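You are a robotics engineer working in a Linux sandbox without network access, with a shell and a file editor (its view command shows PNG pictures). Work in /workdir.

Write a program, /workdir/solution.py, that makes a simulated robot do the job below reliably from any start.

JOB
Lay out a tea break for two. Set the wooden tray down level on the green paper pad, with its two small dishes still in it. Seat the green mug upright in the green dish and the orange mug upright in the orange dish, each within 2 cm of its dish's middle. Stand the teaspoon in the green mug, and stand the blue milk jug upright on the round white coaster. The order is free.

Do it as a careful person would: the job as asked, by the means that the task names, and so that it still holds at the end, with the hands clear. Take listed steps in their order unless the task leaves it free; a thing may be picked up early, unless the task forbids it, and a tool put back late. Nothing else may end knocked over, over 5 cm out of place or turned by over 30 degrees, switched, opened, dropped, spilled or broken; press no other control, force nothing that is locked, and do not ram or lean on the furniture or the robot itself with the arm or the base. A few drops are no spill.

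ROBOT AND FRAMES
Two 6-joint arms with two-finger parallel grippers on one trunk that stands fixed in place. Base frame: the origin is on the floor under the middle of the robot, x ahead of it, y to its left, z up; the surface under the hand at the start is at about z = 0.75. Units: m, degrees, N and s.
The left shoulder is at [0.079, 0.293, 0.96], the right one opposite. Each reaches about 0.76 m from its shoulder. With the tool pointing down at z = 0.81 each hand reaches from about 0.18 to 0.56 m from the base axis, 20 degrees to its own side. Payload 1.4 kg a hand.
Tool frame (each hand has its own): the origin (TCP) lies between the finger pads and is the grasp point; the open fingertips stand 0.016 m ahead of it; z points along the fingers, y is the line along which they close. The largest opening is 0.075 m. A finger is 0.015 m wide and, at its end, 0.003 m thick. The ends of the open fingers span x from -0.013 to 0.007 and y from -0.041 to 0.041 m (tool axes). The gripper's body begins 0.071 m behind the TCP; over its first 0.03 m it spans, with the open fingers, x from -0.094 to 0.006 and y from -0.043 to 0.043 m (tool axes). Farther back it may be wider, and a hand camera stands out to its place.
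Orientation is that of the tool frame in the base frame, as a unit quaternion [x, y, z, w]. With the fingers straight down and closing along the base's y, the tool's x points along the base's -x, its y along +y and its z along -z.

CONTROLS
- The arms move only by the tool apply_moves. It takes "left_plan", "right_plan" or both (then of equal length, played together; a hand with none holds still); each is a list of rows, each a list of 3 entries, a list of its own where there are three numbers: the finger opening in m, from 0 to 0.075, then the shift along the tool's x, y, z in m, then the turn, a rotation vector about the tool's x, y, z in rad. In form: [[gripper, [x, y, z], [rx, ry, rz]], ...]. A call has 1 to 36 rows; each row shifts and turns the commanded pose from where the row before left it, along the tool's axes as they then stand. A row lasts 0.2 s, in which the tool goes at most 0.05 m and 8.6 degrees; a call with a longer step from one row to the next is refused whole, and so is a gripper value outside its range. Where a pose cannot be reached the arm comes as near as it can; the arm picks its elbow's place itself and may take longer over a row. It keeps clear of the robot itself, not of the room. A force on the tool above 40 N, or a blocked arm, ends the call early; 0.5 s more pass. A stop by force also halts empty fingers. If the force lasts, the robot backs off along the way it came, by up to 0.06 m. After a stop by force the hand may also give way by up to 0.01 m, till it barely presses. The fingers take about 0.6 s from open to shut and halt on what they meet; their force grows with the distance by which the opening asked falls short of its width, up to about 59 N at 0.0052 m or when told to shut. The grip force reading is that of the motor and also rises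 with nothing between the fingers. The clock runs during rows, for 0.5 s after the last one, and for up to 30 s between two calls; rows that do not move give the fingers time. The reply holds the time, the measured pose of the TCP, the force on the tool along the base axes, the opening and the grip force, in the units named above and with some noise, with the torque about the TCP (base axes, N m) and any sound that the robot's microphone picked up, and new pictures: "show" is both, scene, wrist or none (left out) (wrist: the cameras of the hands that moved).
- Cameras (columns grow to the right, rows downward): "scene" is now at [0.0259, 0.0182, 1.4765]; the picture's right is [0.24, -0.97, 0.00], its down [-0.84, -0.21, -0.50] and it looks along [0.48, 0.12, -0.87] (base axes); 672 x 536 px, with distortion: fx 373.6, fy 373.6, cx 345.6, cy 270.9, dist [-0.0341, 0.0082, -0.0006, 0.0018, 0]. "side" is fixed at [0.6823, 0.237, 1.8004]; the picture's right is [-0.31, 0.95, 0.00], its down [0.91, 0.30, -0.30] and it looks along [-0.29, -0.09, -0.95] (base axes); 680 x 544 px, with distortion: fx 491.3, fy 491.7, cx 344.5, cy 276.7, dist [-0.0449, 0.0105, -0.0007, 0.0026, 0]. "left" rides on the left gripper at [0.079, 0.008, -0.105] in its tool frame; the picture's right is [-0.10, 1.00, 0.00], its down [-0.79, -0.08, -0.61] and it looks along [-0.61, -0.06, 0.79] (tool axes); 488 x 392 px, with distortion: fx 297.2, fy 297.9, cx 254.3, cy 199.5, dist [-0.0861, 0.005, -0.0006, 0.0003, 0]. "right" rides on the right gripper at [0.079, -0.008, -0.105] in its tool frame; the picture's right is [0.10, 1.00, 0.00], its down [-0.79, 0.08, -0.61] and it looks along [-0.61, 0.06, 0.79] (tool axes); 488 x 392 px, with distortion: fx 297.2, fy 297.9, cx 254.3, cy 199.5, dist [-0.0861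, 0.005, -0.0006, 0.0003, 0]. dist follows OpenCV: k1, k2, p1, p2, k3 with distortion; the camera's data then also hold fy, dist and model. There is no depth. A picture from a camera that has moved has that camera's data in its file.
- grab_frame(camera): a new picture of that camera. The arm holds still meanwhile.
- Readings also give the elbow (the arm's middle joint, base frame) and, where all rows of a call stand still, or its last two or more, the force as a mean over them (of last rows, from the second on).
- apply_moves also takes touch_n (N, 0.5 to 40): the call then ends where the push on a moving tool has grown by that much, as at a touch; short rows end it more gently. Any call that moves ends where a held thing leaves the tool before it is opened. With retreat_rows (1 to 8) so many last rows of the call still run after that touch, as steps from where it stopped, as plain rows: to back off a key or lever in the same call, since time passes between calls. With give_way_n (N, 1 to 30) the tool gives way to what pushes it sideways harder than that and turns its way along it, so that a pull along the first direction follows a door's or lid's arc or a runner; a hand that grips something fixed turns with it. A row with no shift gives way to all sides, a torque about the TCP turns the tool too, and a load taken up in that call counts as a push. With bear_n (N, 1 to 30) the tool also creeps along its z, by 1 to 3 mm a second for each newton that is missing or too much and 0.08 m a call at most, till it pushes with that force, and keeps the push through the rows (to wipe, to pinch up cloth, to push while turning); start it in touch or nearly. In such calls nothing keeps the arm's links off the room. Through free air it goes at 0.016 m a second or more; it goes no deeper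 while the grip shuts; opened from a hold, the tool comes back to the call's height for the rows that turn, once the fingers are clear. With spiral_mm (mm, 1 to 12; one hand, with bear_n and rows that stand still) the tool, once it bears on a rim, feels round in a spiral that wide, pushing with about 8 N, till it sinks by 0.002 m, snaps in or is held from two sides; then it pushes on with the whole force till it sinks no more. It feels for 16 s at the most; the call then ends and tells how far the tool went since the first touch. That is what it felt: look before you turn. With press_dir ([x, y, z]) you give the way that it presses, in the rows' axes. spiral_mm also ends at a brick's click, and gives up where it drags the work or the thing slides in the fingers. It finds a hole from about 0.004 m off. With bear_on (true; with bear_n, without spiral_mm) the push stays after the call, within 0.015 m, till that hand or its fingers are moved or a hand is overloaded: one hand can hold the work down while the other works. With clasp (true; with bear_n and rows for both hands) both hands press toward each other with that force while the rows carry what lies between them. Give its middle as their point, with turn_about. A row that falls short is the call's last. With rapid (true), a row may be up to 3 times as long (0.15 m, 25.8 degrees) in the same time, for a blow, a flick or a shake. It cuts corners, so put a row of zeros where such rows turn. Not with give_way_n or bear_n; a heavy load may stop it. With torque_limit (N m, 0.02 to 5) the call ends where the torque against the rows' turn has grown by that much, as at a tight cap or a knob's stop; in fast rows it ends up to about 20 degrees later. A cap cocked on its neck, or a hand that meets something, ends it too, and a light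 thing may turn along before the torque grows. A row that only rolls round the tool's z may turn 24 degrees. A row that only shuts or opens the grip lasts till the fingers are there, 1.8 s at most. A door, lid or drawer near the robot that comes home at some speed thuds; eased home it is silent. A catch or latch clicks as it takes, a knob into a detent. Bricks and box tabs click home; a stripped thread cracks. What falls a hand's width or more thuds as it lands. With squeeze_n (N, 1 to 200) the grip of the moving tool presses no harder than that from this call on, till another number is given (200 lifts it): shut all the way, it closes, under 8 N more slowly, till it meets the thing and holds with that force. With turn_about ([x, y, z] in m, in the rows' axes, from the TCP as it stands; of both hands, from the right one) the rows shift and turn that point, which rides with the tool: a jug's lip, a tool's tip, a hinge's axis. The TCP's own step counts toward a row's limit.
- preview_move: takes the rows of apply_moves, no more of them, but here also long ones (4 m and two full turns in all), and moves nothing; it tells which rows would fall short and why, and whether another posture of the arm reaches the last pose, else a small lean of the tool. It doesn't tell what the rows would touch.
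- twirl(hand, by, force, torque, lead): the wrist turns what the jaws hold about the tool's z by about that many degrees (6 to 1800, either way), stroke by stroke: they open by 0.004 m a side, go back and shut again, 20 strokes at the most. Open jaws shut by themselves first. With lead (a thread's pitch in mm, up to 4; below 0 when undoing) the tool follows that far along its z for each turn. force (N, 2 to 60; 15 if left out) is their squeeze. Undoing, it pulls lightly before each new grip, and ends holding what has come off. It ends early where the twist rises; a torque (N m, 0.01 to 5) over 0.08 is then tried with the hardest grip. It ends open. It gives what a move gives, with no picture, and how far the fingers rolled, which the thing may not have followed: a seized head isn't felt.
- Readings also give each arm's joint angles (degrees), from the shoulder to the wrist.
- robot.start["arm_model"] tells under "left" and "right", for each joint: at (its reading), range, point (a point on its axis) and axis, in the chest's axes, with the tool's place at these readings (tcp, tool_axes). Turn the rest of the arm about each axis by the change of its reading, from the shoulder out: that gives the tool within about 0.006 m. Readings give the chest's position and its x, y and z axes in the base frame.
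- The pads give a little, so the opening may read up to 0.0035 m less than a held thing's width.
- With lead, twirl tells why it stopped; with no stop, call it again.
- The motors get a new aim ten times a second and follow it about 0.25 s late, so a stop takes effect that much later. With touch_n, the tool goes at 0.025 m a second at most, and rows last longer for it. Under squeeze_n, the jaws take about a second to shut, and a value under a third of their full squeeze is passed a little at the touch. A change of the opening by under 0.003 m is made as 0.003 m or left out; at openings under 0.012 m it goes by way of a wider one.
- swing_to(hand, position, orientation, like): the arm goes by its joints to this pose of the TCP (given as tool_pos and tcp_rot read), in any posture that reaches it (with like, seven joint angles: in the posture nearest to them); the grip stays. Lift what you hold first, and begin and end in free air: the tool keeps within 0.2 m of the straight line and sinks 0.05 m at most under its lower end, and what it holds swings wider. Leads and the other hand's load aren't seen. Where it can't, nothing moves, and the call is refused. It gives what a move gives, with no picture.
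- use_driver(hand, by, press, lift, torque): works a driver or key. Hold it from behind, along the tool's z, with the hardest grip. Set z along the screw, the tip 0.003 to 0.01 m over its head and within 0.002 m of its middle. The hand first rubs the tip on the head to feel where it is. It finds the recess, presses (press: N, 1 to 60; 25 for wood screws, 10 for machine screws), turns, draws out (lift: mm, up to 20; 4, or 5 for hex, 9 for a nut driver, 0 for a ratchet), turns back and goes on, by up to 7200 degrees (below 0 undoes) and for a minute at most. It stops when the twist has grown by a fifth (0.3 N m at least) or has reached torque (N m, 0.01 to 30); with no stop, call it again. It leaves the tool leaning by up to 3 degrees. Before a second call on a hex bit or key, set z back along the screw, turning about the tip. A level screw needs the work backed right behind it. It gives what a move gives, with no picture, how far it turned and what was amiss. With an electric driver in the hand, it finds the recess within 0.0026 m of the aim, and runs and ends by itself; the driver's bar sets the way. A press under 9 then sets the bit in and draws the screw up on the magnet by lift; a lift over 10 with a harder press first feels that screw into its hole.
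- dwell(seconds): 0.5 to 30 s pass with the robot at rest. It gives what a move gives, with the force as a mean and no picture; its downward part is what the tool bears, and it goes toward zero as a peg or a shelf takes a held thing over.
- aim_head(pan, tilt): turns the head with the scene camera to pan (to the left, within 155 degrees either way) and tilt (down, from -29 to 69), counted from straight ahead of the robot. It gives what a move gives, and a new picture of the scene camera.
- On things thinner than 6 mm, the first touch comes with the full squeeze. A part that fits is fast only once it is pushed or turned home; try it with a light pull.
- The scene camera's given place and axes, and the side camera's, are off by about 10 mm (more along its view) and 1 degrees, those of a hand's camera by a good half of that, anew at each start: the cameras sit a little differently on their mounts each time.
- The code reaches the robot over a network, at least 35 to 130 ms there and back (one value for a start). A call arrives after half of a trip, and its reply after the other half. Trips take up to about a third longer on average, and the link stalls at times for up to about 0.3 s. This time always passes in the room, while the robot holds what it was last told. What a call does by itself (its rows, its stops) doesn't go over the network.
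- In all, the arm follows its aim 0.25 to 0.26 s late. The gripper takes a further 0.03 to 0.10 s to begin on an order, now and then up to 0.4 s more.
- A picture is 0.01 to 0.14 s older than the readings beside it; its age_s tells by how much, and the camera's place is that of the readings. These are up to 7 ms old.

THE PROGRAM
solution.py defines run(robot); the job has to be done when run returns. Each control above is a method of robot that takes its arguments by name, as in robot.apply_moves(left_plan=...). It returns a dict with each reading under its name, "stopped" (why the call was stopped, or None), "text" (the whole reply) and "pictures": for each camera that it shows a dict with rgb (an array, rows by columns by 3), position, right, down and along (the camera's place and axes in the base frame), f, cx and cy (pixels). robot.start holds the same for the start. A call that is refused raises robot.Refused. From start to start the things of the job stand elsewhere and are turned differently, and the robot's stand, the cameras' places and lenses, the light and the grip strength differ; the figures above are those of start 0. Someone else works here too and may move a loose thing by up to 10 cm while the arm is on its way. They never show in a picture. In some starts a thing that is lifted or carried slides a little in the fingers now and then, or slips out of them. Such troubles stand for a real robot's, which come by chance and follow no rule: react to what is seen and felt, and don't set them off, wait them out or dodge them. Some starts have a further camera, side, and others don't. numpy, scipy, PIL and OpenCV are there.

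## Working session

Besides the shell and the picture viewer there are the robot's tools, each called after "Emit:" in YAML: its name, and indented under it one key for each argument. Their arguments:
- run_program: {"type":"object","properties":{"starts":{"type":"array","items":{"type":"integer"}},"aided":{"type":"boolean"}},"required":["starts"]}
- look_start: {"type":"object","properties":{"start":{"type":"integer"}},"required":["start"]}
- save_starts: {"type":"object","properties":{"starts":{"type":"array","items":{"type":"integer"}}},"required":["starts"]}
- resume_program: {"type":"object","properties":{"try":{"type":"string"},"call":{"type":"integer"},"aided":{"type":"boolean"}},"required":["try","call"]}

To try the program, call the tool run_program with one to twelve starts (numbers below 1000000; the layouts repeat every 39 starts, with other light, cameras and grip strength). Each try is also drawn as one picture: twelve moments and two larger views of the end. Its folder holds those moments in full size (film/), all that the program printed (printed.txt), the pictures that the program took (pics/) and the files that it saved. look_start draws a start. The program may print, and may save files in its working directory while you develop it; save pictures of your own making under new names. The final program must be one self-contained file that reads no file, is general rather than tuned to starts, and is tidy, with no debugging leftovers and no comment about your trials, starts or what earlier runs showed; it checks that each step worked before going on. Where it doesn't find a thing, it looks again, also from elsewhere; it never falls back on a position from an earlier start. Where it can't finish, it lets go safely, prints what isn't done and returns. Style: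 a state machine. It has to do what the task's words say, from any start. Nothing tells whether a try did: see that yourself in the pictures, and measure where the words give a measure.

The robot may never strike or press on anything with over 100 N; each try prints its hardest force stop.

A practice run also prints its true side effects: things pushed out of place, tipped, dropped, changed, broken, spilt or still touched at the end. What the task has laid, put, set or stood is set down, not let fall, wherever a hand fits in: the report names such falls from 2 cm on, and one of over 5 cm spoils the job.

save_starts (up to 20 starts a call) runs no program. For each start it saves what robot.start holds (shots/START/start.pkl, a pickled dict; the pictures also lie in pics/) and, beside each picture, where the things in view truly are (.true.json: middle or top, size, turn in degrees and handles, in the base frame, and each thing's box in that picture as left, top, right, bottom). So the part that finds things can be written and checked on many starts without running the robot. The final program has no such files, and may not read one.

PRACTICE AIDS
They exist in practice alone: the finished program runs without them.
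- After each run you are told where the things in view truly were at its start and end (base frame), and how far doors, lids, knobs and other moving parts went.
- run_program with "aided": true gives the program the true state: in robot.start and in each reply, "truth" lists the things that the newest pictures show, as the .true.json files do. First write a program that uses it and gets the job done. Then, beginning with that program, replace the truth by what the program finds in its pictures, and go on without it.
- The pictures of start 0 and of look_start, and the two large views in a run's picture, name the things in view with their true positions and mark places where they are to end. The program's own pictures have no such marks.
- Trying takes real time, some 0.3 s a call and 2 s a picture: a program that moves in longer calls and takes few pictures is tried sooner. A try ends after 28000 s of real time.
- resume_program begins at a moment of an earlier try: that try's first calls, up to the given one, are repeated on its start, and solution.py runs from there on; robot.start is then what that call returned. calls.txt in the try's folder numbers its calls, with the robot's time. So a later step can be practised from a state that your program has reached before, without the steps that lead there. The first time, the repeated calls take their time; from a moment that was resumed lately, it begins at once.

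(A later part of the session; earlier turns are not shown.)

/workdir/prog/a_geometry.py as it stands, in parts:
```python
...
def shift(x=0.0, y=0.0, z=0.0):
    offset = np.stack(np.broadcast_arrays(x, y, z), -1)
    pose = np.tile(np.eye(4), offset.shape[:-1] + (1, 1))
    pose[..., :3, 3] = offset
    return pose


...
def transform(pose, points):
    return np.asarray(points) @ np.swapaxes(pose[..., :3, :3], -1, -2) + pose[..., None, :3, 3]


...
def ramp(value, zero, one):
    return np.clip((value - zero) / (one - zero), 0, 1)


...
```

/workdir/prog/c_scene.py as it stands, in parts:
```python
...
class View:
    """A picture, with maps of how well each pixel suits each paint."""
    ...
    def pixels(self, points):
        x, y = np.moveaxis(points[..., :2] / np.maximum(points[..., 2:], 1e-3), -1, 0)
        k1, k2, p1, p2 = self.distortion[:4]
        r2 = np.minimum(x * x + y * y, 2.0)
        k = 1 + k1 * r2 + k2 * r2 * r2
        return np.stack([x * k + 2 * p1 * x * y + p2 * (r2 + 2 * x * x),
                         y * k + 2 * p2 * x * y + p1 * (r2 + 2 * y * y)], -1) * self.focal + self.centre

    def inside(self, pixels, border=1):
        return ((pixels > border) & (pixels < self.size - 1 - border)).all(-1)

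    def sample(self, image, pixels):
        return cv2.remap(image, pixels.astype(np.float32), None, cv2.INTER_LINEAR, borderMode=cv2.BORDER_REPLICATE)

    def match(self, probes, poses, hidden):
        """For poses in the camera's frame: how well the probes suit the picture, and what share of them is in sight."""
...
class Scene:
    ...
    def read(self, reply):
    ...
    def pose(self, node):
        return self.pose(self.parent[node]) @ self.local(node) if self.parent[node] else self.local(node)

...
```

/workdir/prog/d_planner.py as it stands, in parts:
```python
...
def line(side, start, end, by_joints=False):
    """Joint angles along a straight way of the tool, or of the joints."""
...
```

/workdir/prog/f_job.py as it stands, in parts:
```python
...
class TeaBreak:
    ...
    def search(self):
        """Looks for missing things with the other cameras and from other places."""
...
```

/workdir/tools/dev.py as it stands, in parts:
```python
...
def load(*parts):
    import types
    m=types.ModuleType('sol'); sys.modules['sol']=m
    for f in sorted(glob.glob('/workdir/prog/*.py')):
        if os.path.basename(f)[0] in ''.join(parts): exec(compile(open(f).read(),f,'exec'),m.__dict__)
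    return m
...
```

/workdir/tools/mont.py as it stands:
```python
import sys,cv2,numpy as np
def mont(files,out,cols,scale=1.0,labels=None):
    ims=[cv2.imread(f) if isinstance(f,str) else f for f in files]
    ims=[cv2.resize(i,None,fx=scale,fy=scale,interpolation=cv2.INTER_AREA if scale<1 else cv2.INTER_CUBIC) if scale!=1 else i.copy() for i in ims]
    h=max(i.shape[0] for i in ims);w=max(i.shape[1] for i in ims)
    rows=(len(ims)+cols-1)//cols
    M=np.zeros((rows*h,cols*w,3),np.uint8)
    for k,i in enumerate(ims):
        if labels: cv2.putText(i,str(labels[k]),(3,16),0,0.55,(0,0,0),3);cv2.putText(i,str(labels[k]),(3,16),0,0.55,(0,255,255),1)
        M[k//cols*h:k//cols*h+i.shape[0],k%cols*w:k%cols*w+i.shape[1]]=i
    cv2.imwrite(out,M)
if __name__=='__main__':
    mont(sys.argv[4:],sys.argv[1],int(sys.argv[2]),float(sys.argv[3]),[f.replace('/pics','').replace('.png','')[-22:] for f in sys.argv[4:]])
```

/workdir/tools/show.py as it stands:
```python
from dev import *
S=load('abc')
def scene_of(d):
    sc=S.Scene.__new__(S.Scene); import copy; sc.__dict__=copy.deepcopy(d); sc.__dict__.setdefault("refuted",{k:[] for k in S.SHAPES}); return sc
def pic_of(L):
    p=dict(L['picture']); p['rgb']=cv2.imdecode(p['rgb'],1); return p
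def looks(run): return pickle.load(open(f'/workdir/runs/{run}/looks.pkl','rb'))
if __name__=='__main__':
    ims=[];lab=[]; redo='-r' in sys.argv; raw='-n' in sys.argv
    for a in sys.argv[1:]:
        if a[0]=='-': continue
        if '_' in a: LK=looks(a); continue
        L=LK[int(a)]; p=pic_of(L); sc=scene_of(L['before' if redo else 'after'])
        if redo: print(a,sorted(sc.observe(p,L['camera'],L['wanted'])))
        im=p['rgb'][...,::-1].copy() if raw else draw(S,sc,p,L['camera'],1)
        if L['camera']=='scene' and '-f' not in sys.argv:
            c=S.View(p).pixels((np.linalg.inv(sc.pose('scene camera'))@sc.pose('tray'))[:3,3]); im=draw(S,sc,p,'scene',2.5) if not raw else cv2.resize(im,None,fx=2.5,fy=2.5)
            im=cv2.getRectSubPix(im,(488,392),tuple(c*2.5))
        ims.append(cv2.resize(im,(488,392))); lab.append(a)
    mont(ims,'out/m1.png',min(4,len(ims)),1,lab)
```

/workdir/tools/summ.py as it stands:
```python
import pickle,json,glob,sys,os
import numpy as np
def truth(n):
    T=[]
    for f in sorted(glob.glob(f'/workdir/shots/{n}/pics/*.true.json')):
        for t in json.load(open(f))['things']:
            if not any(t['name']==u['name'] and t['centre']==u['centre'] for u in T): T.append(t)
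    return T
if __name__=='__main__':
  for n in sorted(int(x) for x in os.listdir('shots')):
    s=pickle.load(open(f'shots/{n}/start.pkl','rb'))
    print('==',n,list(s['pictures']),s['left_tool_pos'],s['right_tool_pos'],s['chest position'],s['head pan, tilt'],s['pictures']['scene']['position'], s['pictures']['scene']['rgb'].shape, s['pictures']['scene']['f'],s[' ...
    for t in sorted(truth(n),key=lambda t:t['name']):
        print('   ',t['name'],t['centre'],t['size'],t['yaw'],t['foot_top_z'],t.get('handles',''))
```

View /workdir/out/m1.png

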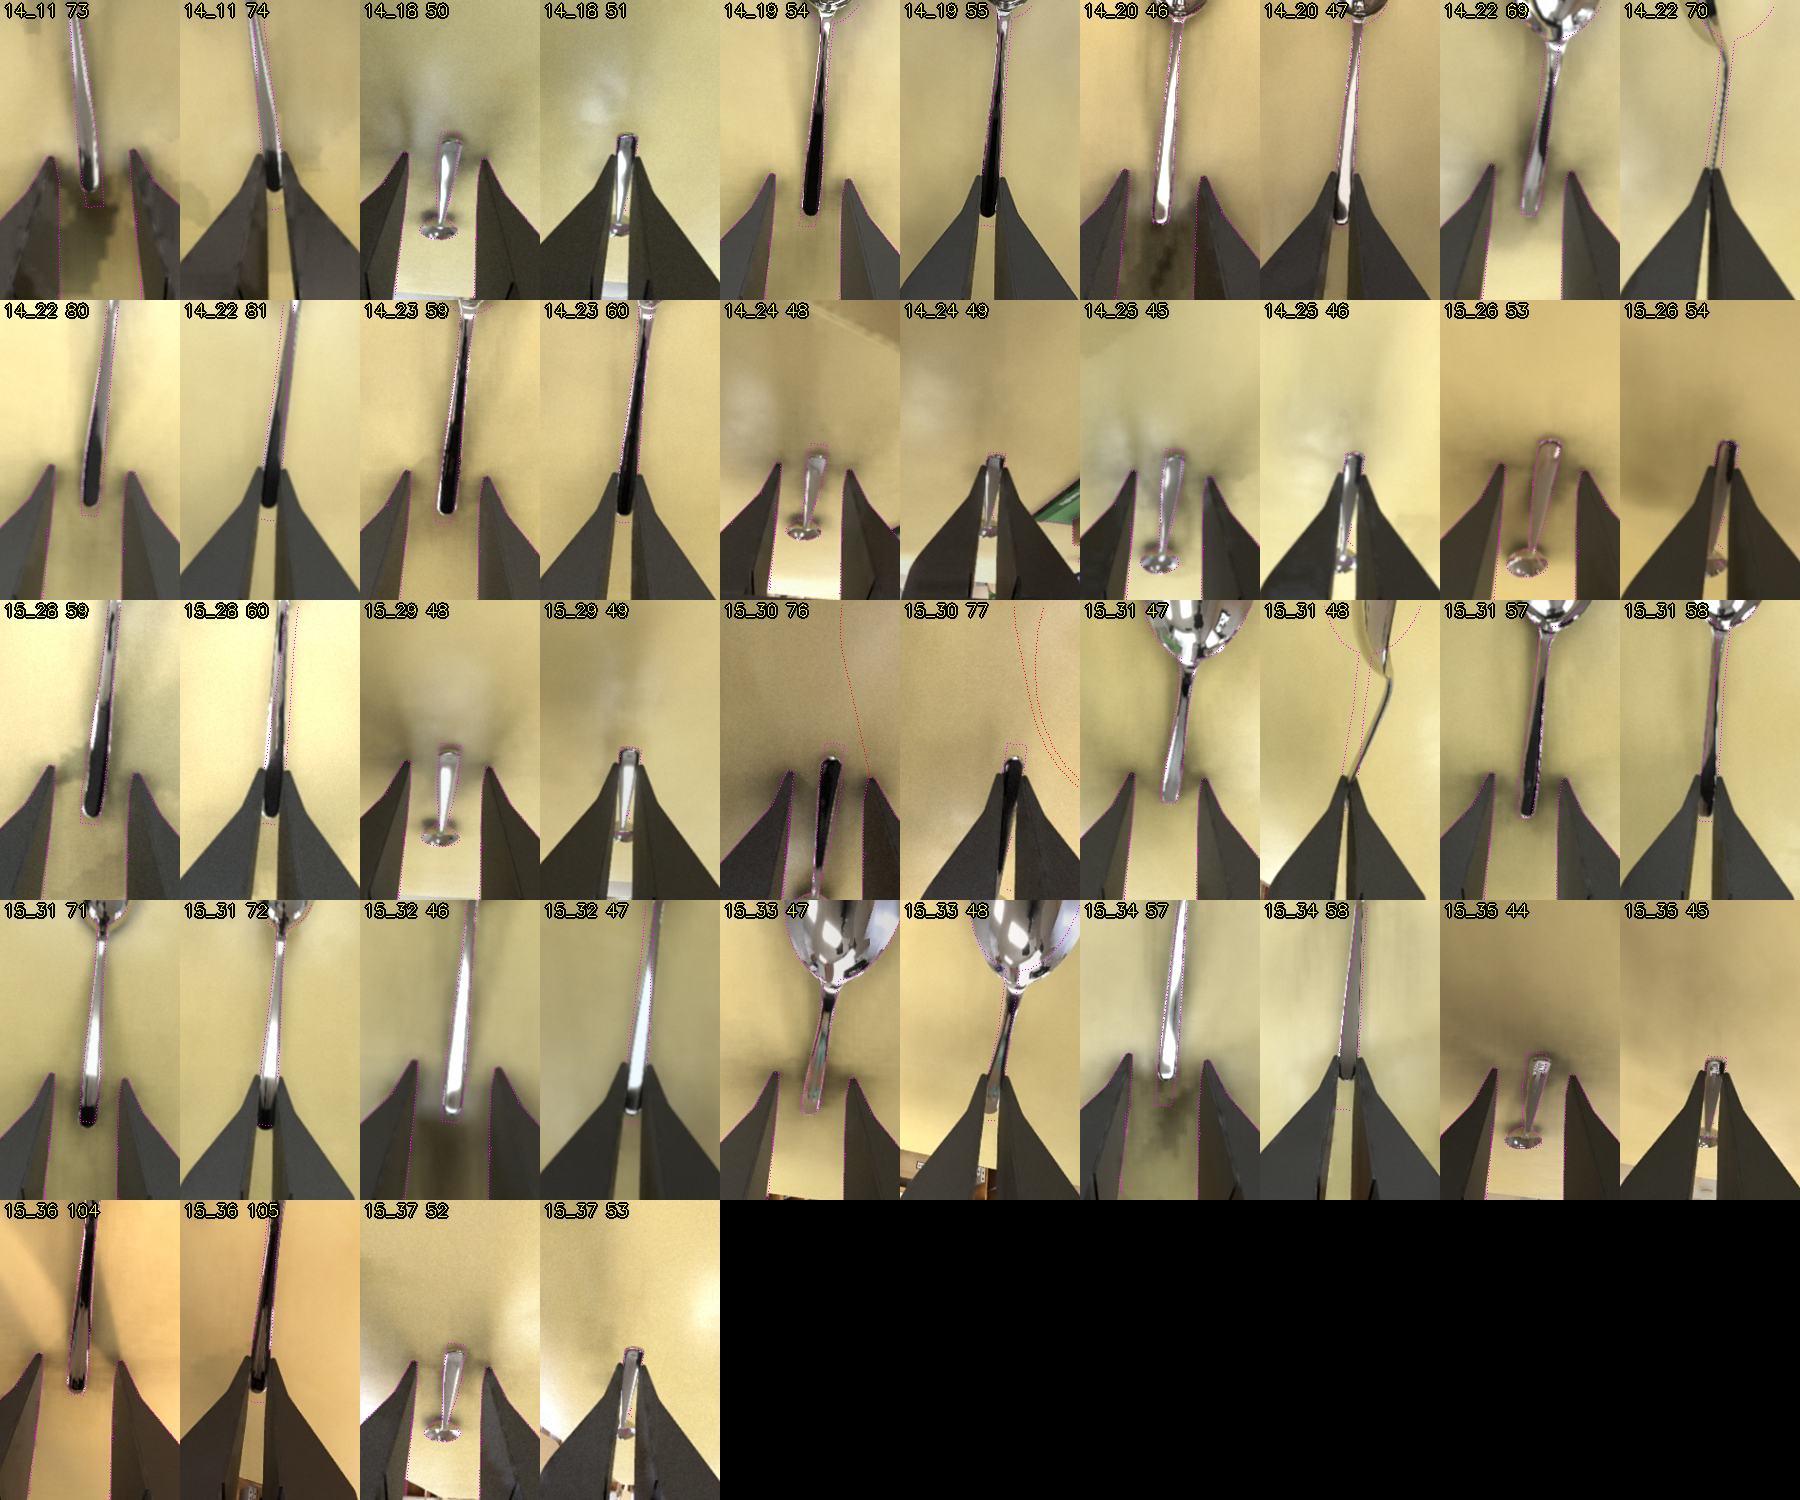

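```bash
cd /workdir && export OMP_NUM_THREADS=1; python3 tools/show.py 015_start34 55 56 57 014_start11 71 72 73 015_start30 74 75 76 014_start19 52 53 54
```

```text
(no output)
```

View /workdir/out/m1.png

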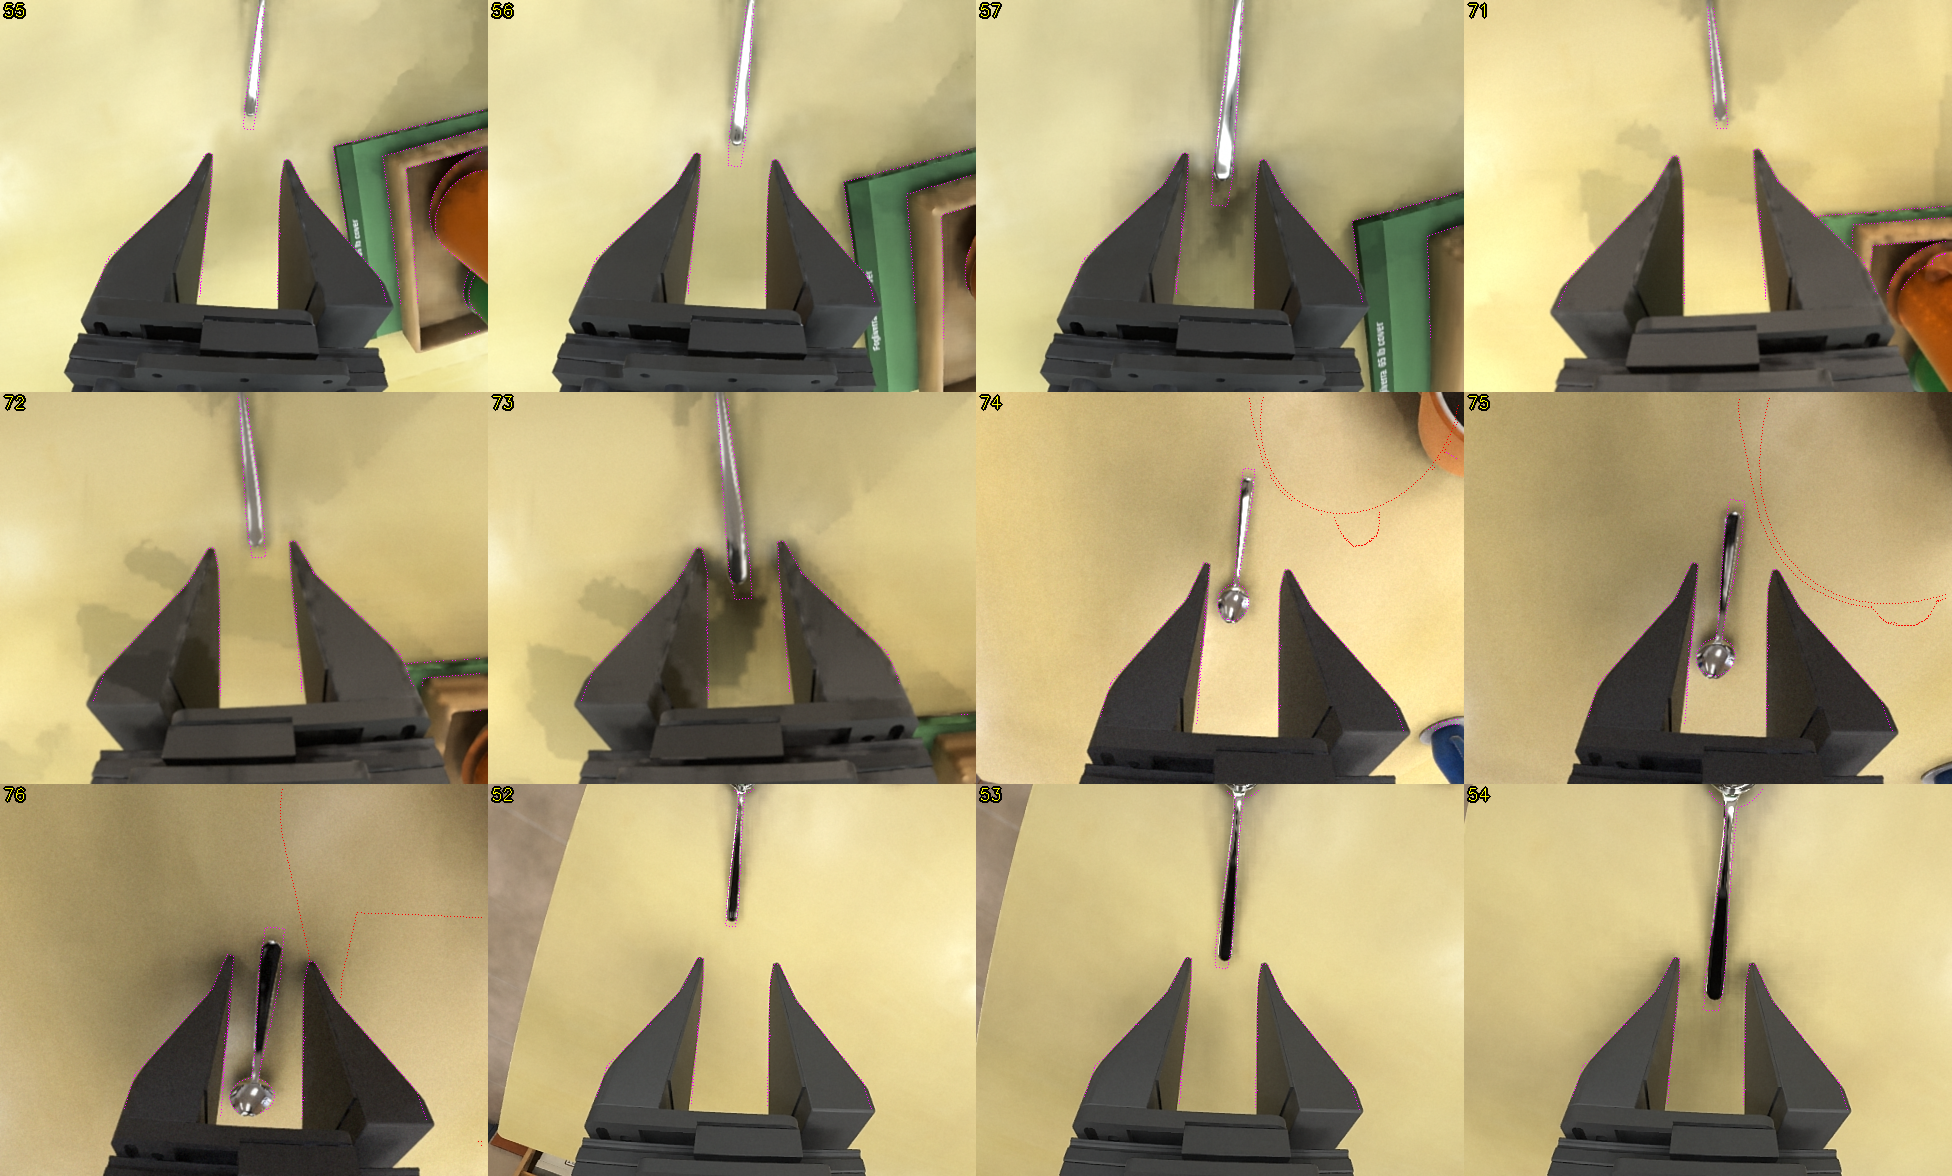

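```bash
cd /workdir && export OMP_NUM_THREADS=1; python3 - <<'E'
import sys; sys.path.insert(0,'tools')
from dev import *
from collections import Counter
C=Counter()
for f in glob.glob('shots/*/**/*scene*.true.json',recursive=True):
    d=json.load(open(f)); d=d if isinstance(d,list) else d.get('things',d)
    for t in d:
        if 'teaspoon' in t['name']: C[str(t.get('size'))+str(t.get('foot_top_z'))]+=1; last=t
print(C); print(last)
E
cat > tools/spoonend.py <<'E'
from show import *
import re
def end_offset(S,sc,view,camera):
    into=np.linalg.inv(sc.pose(camera+' camera'))@sc.pose('spoon')
    x=np.arange(-0.085,-0.14,-0.0005)
    z=np.interp(x,[-0.118,-0.098,-0.073],[0.002,0.008,0.012])
    col=[view.sample(view.colour,view.pixels(S.transform(into,np.c_[x,np.full_like(x,y),z]))[None])[0] for y in (-0.009,-0.0015,0.0015,0.009)]
    d=lambda a,b:np.linalg.norm((a-b)*(1,1,0.25),axis=1)
    mid=(col[1]+col[2])/2
    stem=S.ramp(np.minimum(d(mid,col[0]),d(mid,col[3])),0.05,0.2)
    return x[np.argmax(np.cumsum(stem-0.5))],stem
if __name__=='__main__':
  for run in sorted(os.listdir('runs')):
    if not any(run.startswith(p) for p in sys.argv[1].split(',')) or not os.path.exists(f'runs/{run}/looks.pkl'): continue
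    lines=open(f'runs/{run}/notes.txt').read().splitlines(); LK=None
    for i,l in enumerate(lines):
        if re.match(r'lift c\d+ t\d+ spoon ',l):
            LK=LK or looks(run); k=int(re.match(r'  L(\d+)',lines[i-1]).group(1)); out=[]
            for kk in range(k-3,k+2):
                L=LK[kk]
                if L['camera'] not in S.SIDES: out.append('    '); continue
                sc=scene_of(L['after']); e,stem=end_offset(S,sc,S.View(pic_of(L)),L['camera']); out.append('%4.0f'%((e+.118)*1000))
            print(run,k,*out,''.join(' .:#'[int(v*3.99)] for v in stem[::2]), re.search(r'sp\S*\(.*?\)',lines[i+1]).group(0))
E
python3 tools/spoonend.py 013,014,015
```

```text
Counter({'[0.14, 0.029, 0.014][0.75, 0.764]': 40})
{'name': 'teaspoon', 'centre': [0.284, -0.559, 0.757], 'size': [0.14, 0.029, 0.014], 'yaw': -152.0, 'tilt': 0, 'foot_top_z': [0.75, 0.764], 'handles': [[0.301, -0.549, 0.757]], 'box': [413, 247, 462, 267]}
013_start11 96    4    5    5    3  -22 ######################################################## sp?(-2 -5 -5 y0 t4/1)
013_start15 68   -1   -2   -2   -1  -22 ######################################################## sp?(-7 -8 -1 y0 t4/3)
013_start17 61         9   10    8  -22 ######################################################## sp?(2 -8 -3 y0 t5/5)
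013_start7 56         4    4    3  -22 ######################################################## sp?(-3 -4 -4 y0 t4/15)
013_start7 70         0   -1   -3   29 ####.                          .######################## sp?(-3 1 -4 y-3 t5/18)
013_start8 71         1    1    1  -22 ##############################.:######################## sp?(-5 -2 -1 y0 t4/14)
013_start8 77    3    3    3    4    1 .:::.:::::#:::##################..                       sp?(-1 2 -3 y-1 t5/4)
013_start9 51    5    4    5    5  -22 ############:    .    .################################# sp?(-5 -1 1 y2 t4/1)
014_start11 73         6    7    8  -22 ######################################################## sp?(-2 7 -2 y1 t4/14)
014_start18 50         3    4    5   -6 ######################################:.                 sp?(-3 -3 -2 y-1 t4/0)
014_start19 54         4    6    7  -22 ######################################################## sp?(-1 -4 -5 y-1 t4/1)
014_start20 46         0    0   -1  -22 ######################:      :########################## sp?(-9 -1 -1 y-1 t4/1)
014_start22 69   -1   -3   -4   -3  -22 ########:.         ....:::::::::::###################### sp?(7 8 0 y-8 t6/92)
014_start22 80    5    5    2    5  -22 ######################################################## sp?(9 -2 -1 y1 t2/10)
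014_start23 59         8    7    5  -22 ######################################################## sp?(5 -3 -4 y2 t4/2)
014_start24 48         4    5    6    0 #######:::#######################                        sp?(2 0 -2 y-1 t4/0)
014_start25 45         3    3    3   -2 ::##:::####:..::###################.                     sp?(-2 -2 -2 y-1 t5/0)
015_start26 53        -1   -1   -2   -4 :.......:......:#####################:                   sp?(0 -3 -5 y0 t6/0)
015_start28 59         4    3    4  -22 ############################.:########################## sp?(3 -2 -4 y0 t4/14)
015_start29 48    3    4    4    4   -1 ##################################.                      sp?(-4 -5 -1 y-2 t4/5)
015_start30 76         5    5    5    5 .:###########################                            sp?(15 1 -4 y3 t5/0)
015_start31 47   -1   -0   -3   -2  -22 ####################:.         .   ..:################## sp?(3 -6 -9 y-4 t6/91)
015_start31 57         2    1   -2  -22 ######################################################## sp?(-2 0 -4 y0 t5/15)
015_start31 71        -1   -2   -4  -22 ###########:.         .:################################ sp?(-2 -4 -5 y-1 t4/176)
015_start32 46        -0    3   13  -22 ###################.       ############################# sp?(-11 -8 -2 y0 t3/1)
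015_start33 47    1   -0   -1   -1  -22 ::::::::::::::::######################################## sp?(0 -4 -3 y0 t6/1)
015_start34 57        11   14   14  -22 ###########.     :###################################### sp?(2 6 18 y-2 t3/18)
015_start35 44         1    1    3    0 ::::::.:::..:::##################                        sp?(5 1 -5 y-1 t4/1)
015_start36 104    0   -0   -0   -0  -22 #######################.################################ sp?(-9 -5 -1 y-1 t5/3)
015_start37 52         2    1    3   -3 #####################################                    sp?(3 -3 -3 y1 t4/0)
```

```bash
cd /workdir && export OMP_NUM_THREADS=1; cat > /tmp/a.py <<'E'
import sys; sys.path.insert(0,'tools')
from spoonend import *
ims=[];lab=[]
for run in sorted(os.listdir('runs')):
    if not run[:3] in ('013','014','015') or not os.path.exists(f'runs/{run}/looks.pkl'): continue
    lines=open(f'runs/{run}/notes.txt').read().splitlines(); LK=None
    for i,l in enumerate(lines):
        if re.match(r'lift c\d+ t\d+ spoon\*? ',l):
            LK=LK or looks(run); k=int(re.match(r'  L(\d+)',lines[i-1]).group(1))
            L=LK[k]; sc=scene_of(L['after']); view=S.View(pic_of(L)); camera=L['camera']
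            e,stem=end_offset(S,sc,view,camera)
            into=np.linalg.inv(sc.pose(camera+' camera'))@sc.pose('spoon')
            y,x=np.meshgrid(np.linspace(-.016,.016,80),np.linspace(-.085,-.14,165)); z=np.interp(x,[-0.118,-0.098,-0.073],[0.002,0.008,0.012])
            im=view.sample(view.rgb,view.pixels(S.transform(into,np.dstack([x,y,z])))).astype(np.uint8)[...,::-1].copy()
            r=int((-.085-e)*3000); cv2.line(im,(0,r),(14,r),(0,0,255)); cv2.line(im,(66,99),(80,99),(255,0,0))
            bar=np.repeat((cv2.resize(stem[:,None],(8,165))*255).astype(np.uint8)[...,None],3,2)
            ims.append(np.hstack([im,bar])); lab.append(run[1:3]+'_'+run[9:])
mont(ims,'out/m1.png',14,1.4,lab)
E
python3 /tmp/a.py
```

```text
(no output)
```

View /workdir/out/m1.png

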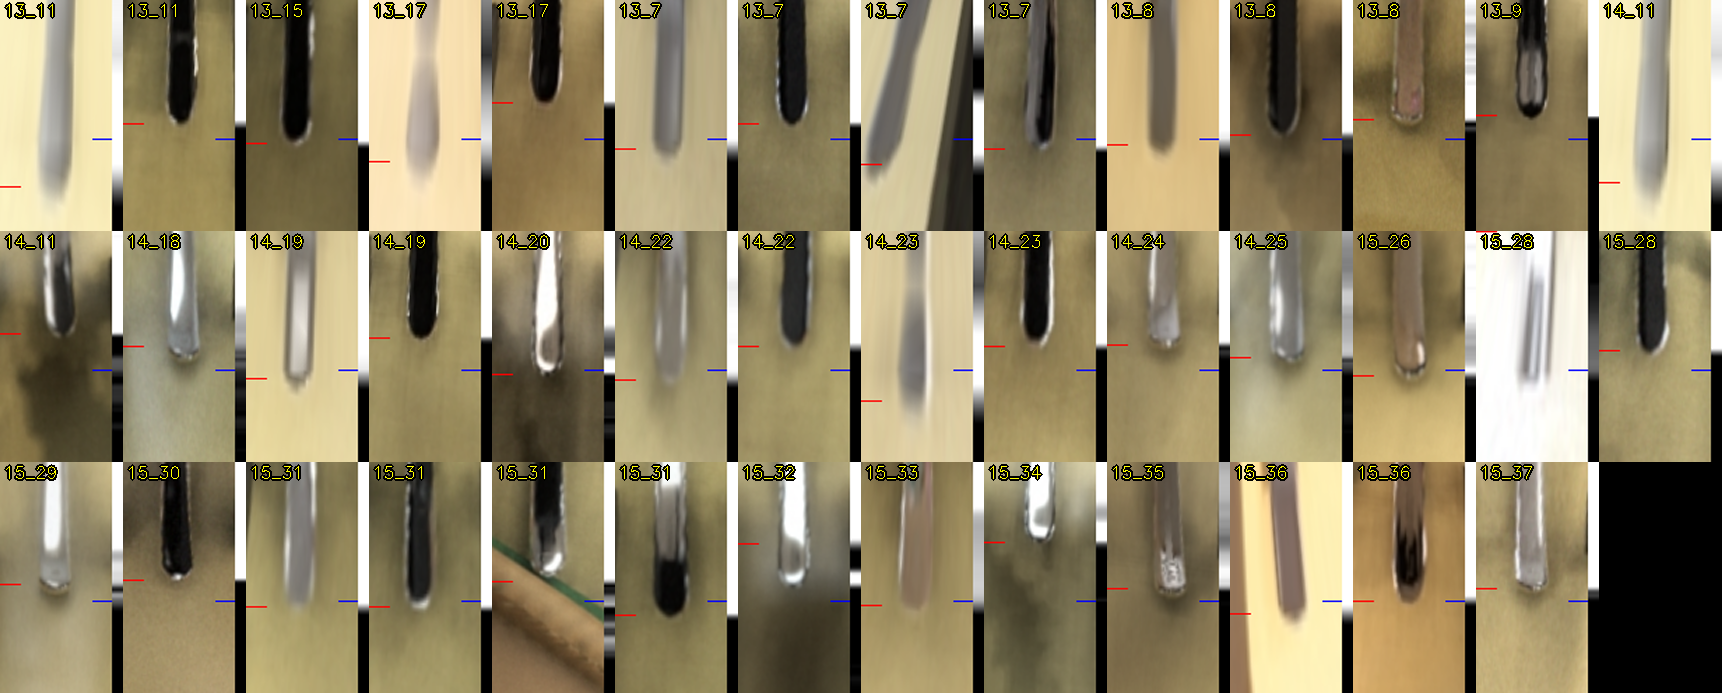

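```bash
cd /workdir && export OMP_NUM_THREADS=1; cat > tools/inmugpics.py <<'E'
from show import *
import re
def cases(prefixes):
  for run in sorted(os.listdir('runs')):
    if not any(run.startswith(p) for p in prefixes.split(',')) or not os.path.exists(f'runs/{run}/looks.pkl'): continue
    lines=open(f'runs/{run}/notes.txt').read().splitlines(); LK=None
    for i,l in enumerate(lines):
        if re.match(r'let_go c\d+ t\d+ spoon ',l):
            LK=LK or looks(run); k=int(re.match(r'  L(\d+)',lines[i-1]).group(1))
            yield run,k,LK
if __name__=='__main__':
    ims=[];lab=[]
    for run,k,LK in cases(sys.argv[1]):
        if sys.argv[2]=='scene':
            while LK[k]['camera']!='scene': k-=1
        else: k+=int(sys.argv[2])
        L=LK[k]; p=pic_of(L); sc=scene_of(L['after']); im=p['rgb'][...,::-1]
        if L['camera']=='scene':
            c=S.View(p).pixels((np.linalg.inv(sc.pose('scene camera'))@sc.pose('green mug')@S.shift(z=.13))[:3,3]); im=cv2.resize(cv2.getRectSubPix(im.copy(),(100,130),tuple(c)),(244,317),interpolation=cv2.INTER_CUBIC)
        else: im=im[0:317,130:374]
        ims.append(im); lab.append(run[1:3]+'_'+run[9:]+' %d'%k)
    mont(ims,'out/m1.png',8,1,lab); print(len(ims))
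E
python3 tools/inmugpics.py 013,014,015 0
```

```text
25
```

View /workdir/out/m1.png

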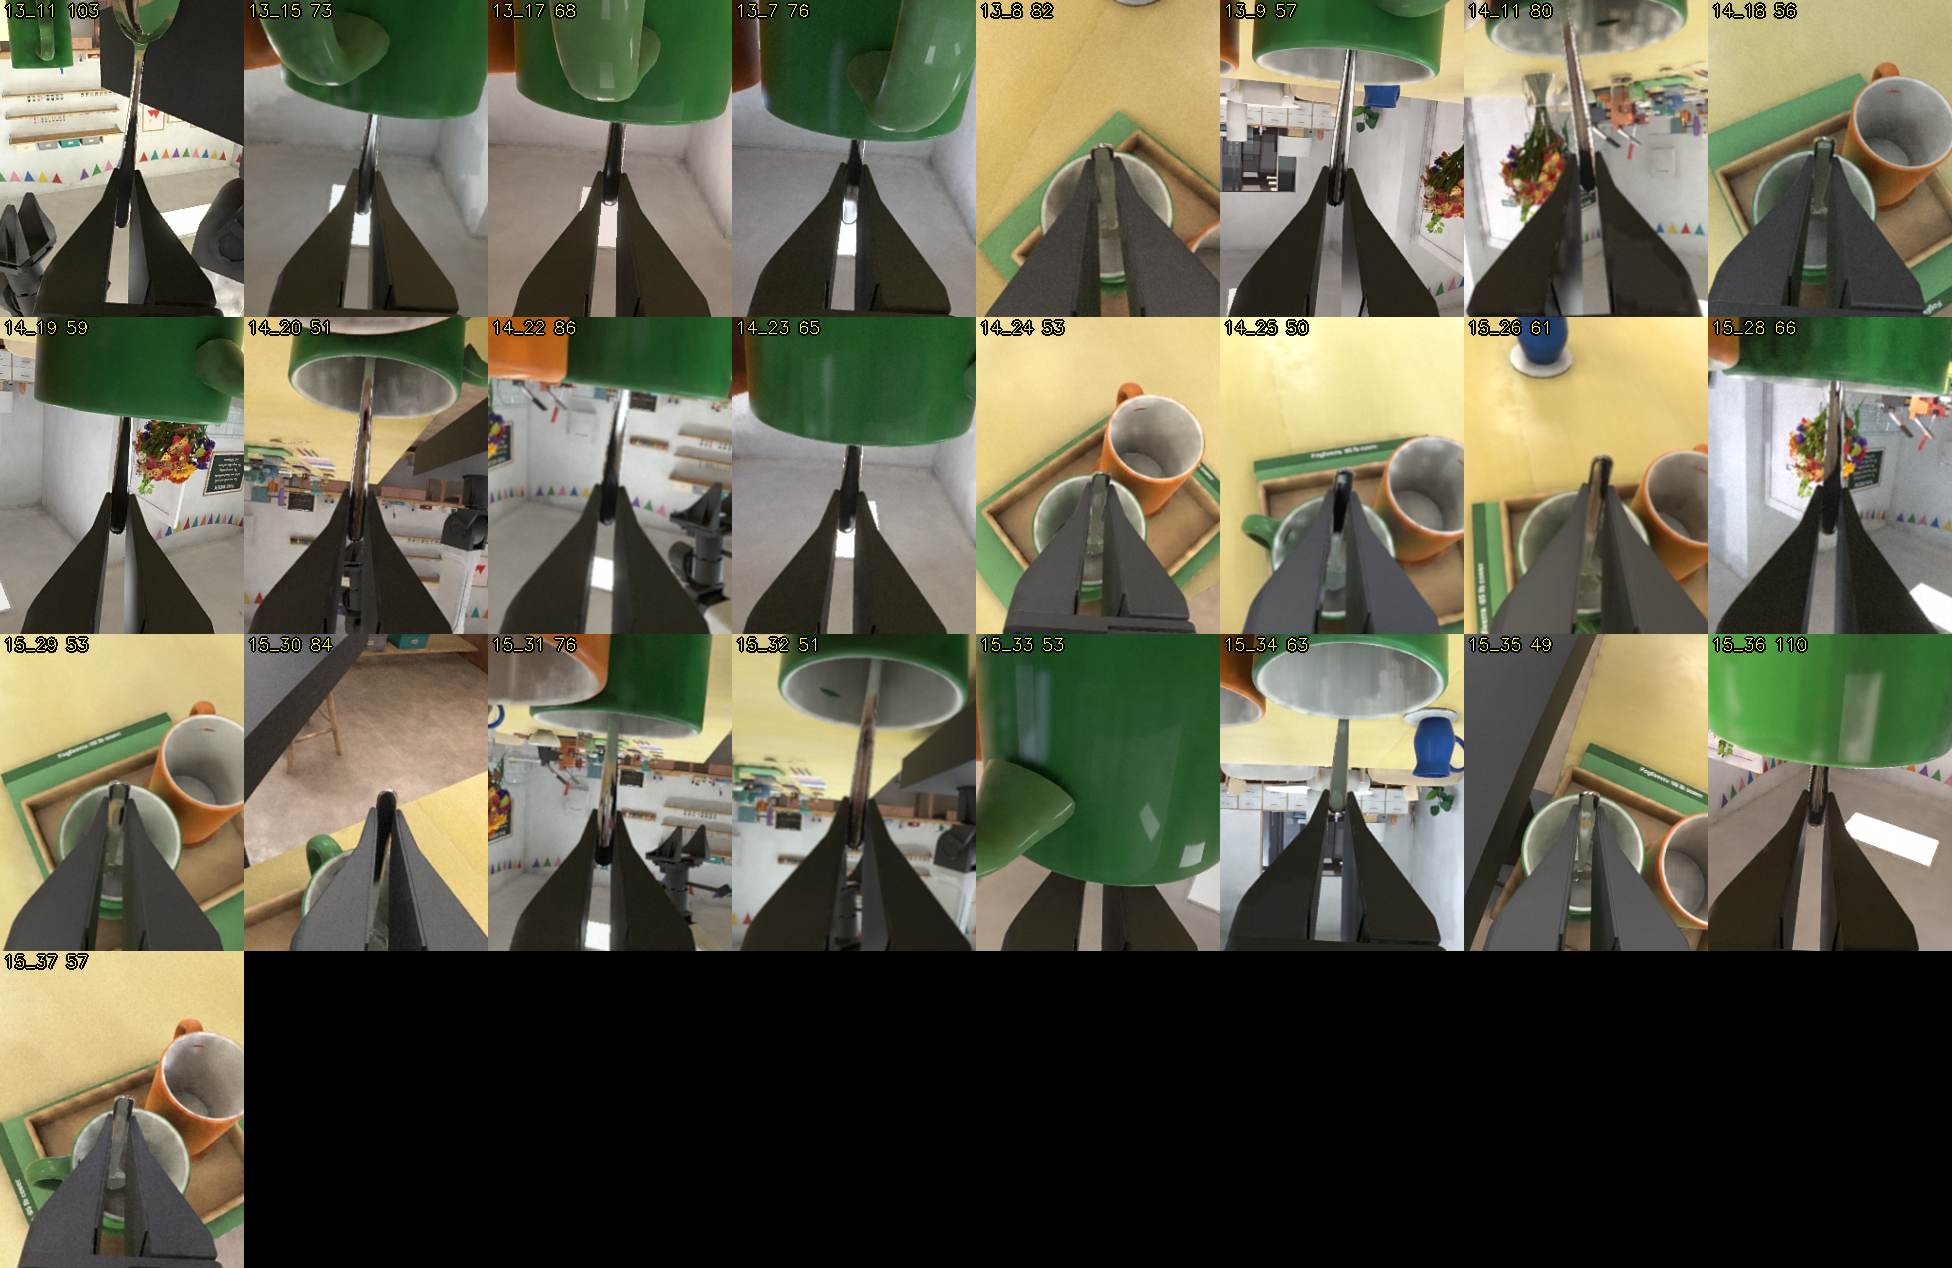

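```bash
cd /workdir && python3 - <<'E'
import re,glob
for f in sorted(glob.glob('runs/01[0-5]*/notes.txt')):
    L=open(f).read().splitlines()
    for i,l in enumerate(L):
        if re.match(r'carry c\d+ t\d+ spoon ',l):
            out=[]
            for m in L[i-1:i+14]:
                if m.startswith(('survey','back')): break
                s=re.search(r'sp\S*\((.*?)\)',m)
                out.append(re.sub(r' y-?\d+','',s.group(1)) if s else m.split()[0][:3])
            print(f[5:-10],l.split()[-1],' | '.join(out[:3]),'...',' | '.join(out[-3:]))
E
```

```text
010_start12 gap7.4 -9 -3 6 t7/18 | car | -34 -24 36 t90/96 ... -29 -29 31 t90/100 | STO | rec
010_start15 gap8.0 -6 14 20 t1/9 | car | -47 -38 27 t89/104 ... -42 -63 5 t90/131 | let | -11 -31 35 t92/176
010_start16 gap8.3 -17 6 5 t2/14 | car | STO ... car | STO | rec
010_start38 gap8.0 0 3 6 t8/18 | car | -27 37 37 t80/88 ... -31 29 36 t78/89 | let | -28 8 38 t85/95
011_start15 gap8.0 -9 -5 -4 t4/1 | car | 3 3 4 t90/89 ... 3 2 2 t90/90 | let | -21 6 7 t91/70
011_start21 gap1.5 8 3 -9 t5/90 | car | 13 -3 -10 t0/90 ... 13 -3 -10 t0/90 | let | 24 -6 0 t0/18
011_start21 gap7.8 7 -8 -2 t4/16 | car | 5 5 11 t90/86 ... 5 8 16 t89/83 | STO | rec
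011_start3 gap8.0 8 2 -1 t5/3 | car | 3 1 4 t91/89 ... 3 -1 0 t90/89 | let | -18 9 8 t90/69
011_start4 gap8.0 2 -4 -1 t5/4 | car | 3 -4 -1 t81/76 ... 4 -3 -2 t81/77 | let | -12 14 9 t90/67
011_start5 gap7.7 2 -3 -5 t5/3 | car | 2 0 7 t90/90 ... 1 -1 6 t90/89 | let | -22 2 7 t92/70
011_start6 gap7.3 -3 -5 -1 t4/13 | car | -15 5 14 t90/85 ... -4 0 4 t91/87 | let | -24 -9 9 t90/68
013_start11 gap7.4 -2 -5 -5 t4/1 | car | -1 7 16 t92/89 ... -1 4 8 t95/94 | let | -27 -68 69 t90/13
013_start15 gap8.0 -7 -8 -1 t4/3 | car | 2 0 4 t90/89 ... 1 0 2 t90/89 | let | -22 6 8 t90/70
013_start17 gap8.3 2 -8 -3 t5/5 | car | 7 1 9 t90/86 ... 7 -1 8 t90/85 | let | -17 -1 8 t90/67
013_start7 gap7.9 -3 -4 -4 t4/15 | car | STO ... car | STO | rec
013_start7 gap7.2 -3 1 -4 t5/18 | car | 6 3 0 t90/87 ... 6 2 2 t90/87 | let | -16 5 8 t88/68
013_start8 gap7.8 -5 -2 -1 t4/14 | car | STO ... car | STO | rec
013_start8 gap8.0 -1 2 -3 t5/4 | car | 3 2 5 t90/90 ... 2 1 3 t90/90 | let | -20 -10 9 t90/70
013_start9 gap8.3 -5 -1 1 t4/1 | car | 8 -3 5 t90/87 ... 6 -5 7 t90/87 | let | -11 12 8 t90/65
014_start11 gap7.8 -2 7 -2 t4/14 | car | 2 5 8 t90/86 ... 2 4 9 t90/87 | let | -12 -22 9 t90/66
014_start18 gap8.3 -3 -3 -2 t4/0 | car | -2 2 0 t90/92 ... -1 2 -3 t90/93 | let | -20 17 6 t91/76
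014_start19 gap8.4 -1 -4 -5 t4/1 | car | 1 5 10 t90/86 ... 3 4 6 t91/88 | let | -16 -12 10 t90/66
014_start20 gap8.0 -9 -1 -1 t4/1 | car | 0 7 2 t90/85 ... 1 7 2 t90/85 | let | 2 -18 10 t90/64
014_start22 gap1.5 7 8 0 t6/92 | car | 11 0 -4 t1/91 ... 12 0 -5 t0/91 | let | 17 3 0 t1/18
014_start22 gap8.0 9 -2 -1 t2/10 | car | 3 6 12 t89/88 ... 2 3 10 t90/90 | let | -5 -23 9 t90/70
014_start23 gap8.1 5 -3 -4 t4/2 | car | 5 1 5 t90/86 ... 4 -1 5 t90/86 | let | -19 0 8 t92/68
014_start24 gap8.2 2 0 -2 t4/0 | car | 4 0 1 t89/86 ... 3 -1 2 t90/87 | let | -18 11 6 t91/70
014_start25 gap8.3 -2 -2 -2 t5/0 | car | 3 -1 2 t81/76 ... 4 -1 -1 t81/77 | let | -19 5 12 t90/64
015_start26 gap8.3 0 -3 -5 t6/0 | car | 4 -1 3 t90/84 ... 6 -3 -2 t90/85 | let | -17 4 10 t90/66
015_start28 gap8.0 3 -2 -4 t4/14 | car | 3 5 3 t90/87 ... 5 5 9 t91/86 | let | -9 -15 9 t90/64
015_start29 gap8.0 -4 -5 -1 t4/5 | car | 4 0 2 t90/86 ... 5 1 0 t90/87 | let | -16 8 10 t90/66
015_start30 gap8.4 15 1 -4 t5/0 | car | 0 4 6 t80/75 ... -1 3 6 t81/76 | let | 9 -19 9 t90/65
015_start31 gap2.2 3 -6 -9 t6/91 | car | 1 -8 -10 t0/90 ... 1 -7 -11 t0/90 | let | 7 11 0 t0/13
015_start31 gap7.8 -2 0 -4 t5/15 | car | STO ... car | STO | rec
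015_start31 gap8.1 -2 -4 -5 t4/176 | car | 1 4 3 t90/89 ... 1 5 2 t90/89 | let | 5 22 7 t89/72
015_start32 gap8.0 -11 -8 -2 t3/1 | car | -2 6 6 t90/86 ... -1 6 3 t90/87 | let | -5 -21 9 t90/65
015_start33 gap7.1 0 -4 -3 t6/1 | car | 4 -1 1 t72/67 ... 4 -2 2 t72/67 | let | -14 12 9 t90/65
015_start34 gap8.2 2 6 18 t3/18 | car | -13 17 19 t81/100 ... -32 30 10 t81/121 | let | -38 40 10 t90/120
015_start35 gap8.2 5 1 -5 t4/1 | car | -2 2 2 t90/86 ... -1 2 1 t90/86 | let | 11 -17 10 t90/67
015_start36 gap8.2 -9 -5 -1 t5/3 | car | 6 10 7 t81/77 ... 3 10 8 t81/77 | let | -8 -13 9 t91/64
015_start37 gap8.1 3 -3 -3 t4/0 | car | 3 -4 0 t90/87 ... 2 -2 -2 t90/87 | let | -22 5 5 t87/70
```

```bash
cd /workdir && export OMP_NUM_THREADS=1; cat > tools/strip.py <<'E'
from show import *
import re
PX,PZ=[-0.118,-0.098,-0.073,-0.043,-0.021],[0.002,0.008,0.012,0.013,0.0105]
def cases(prefixes):
  for run in sorted(os.listdir('runs')):
    if not any(run.startswith(p) for p in prefixes.split(',')) or not os.path.exists(f'runs/{run}/looks.pkl'): continue
    lines=open(f'runs/{run}/notes.txt').read().splitlines(); LK=None
    for i,l in enumerate(lines):
        if re.match(r'lift c\d+ t\d+ spoon ',l):
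            LK=LK or looks(run); k=int(re.match(r'  L(\d+)',lines[i-1]).group(1))
            yield run,k,LK,int(re.search(r'sp\S*\(.*?/(\d+)\)',lines[i-1]).group(1))
def strip(L,n=200,w=.012,m=96):
    sc=scene_of(L['after']); view=S.View(pic_of(L)); camera=L['camera']
    into=np.linalg.inv(sc.pose(camera+' camera'))@sc.pose('spoon')
    y,x=np.meshgrid(np.linspace(-w,w,m),np.linspace(-.02,-.13,n)); z=np.interp(x,PX,PZ)
    px=view.pixels(S.transform(into,np.dstack([x,y,z])))
    return view.sample(view.rgb,px).astype(np.uint8)[...,::-1].copy(),view.sample(view.colour,px),view.inside(px),x,y,z
if __name__=='__main__':
    ims=[];lab=[]
    for run,k,LK,tilt in sorted(cases(sys.argv[1]),key=lambda c:c[3]):
        im=strip(LK[k+int(sys.argv[2])])[0]; im[::4,48]=(0,0,255); ims.append(im); lab.append(run[1:3]+'_'+run[9:]+' t%d'%tilt)
    mont(ims,'out/m1.png',14,1.4,lab)
E
python3 tools/strip.py 011,013,014,015 0
```

```text
(no output)
```

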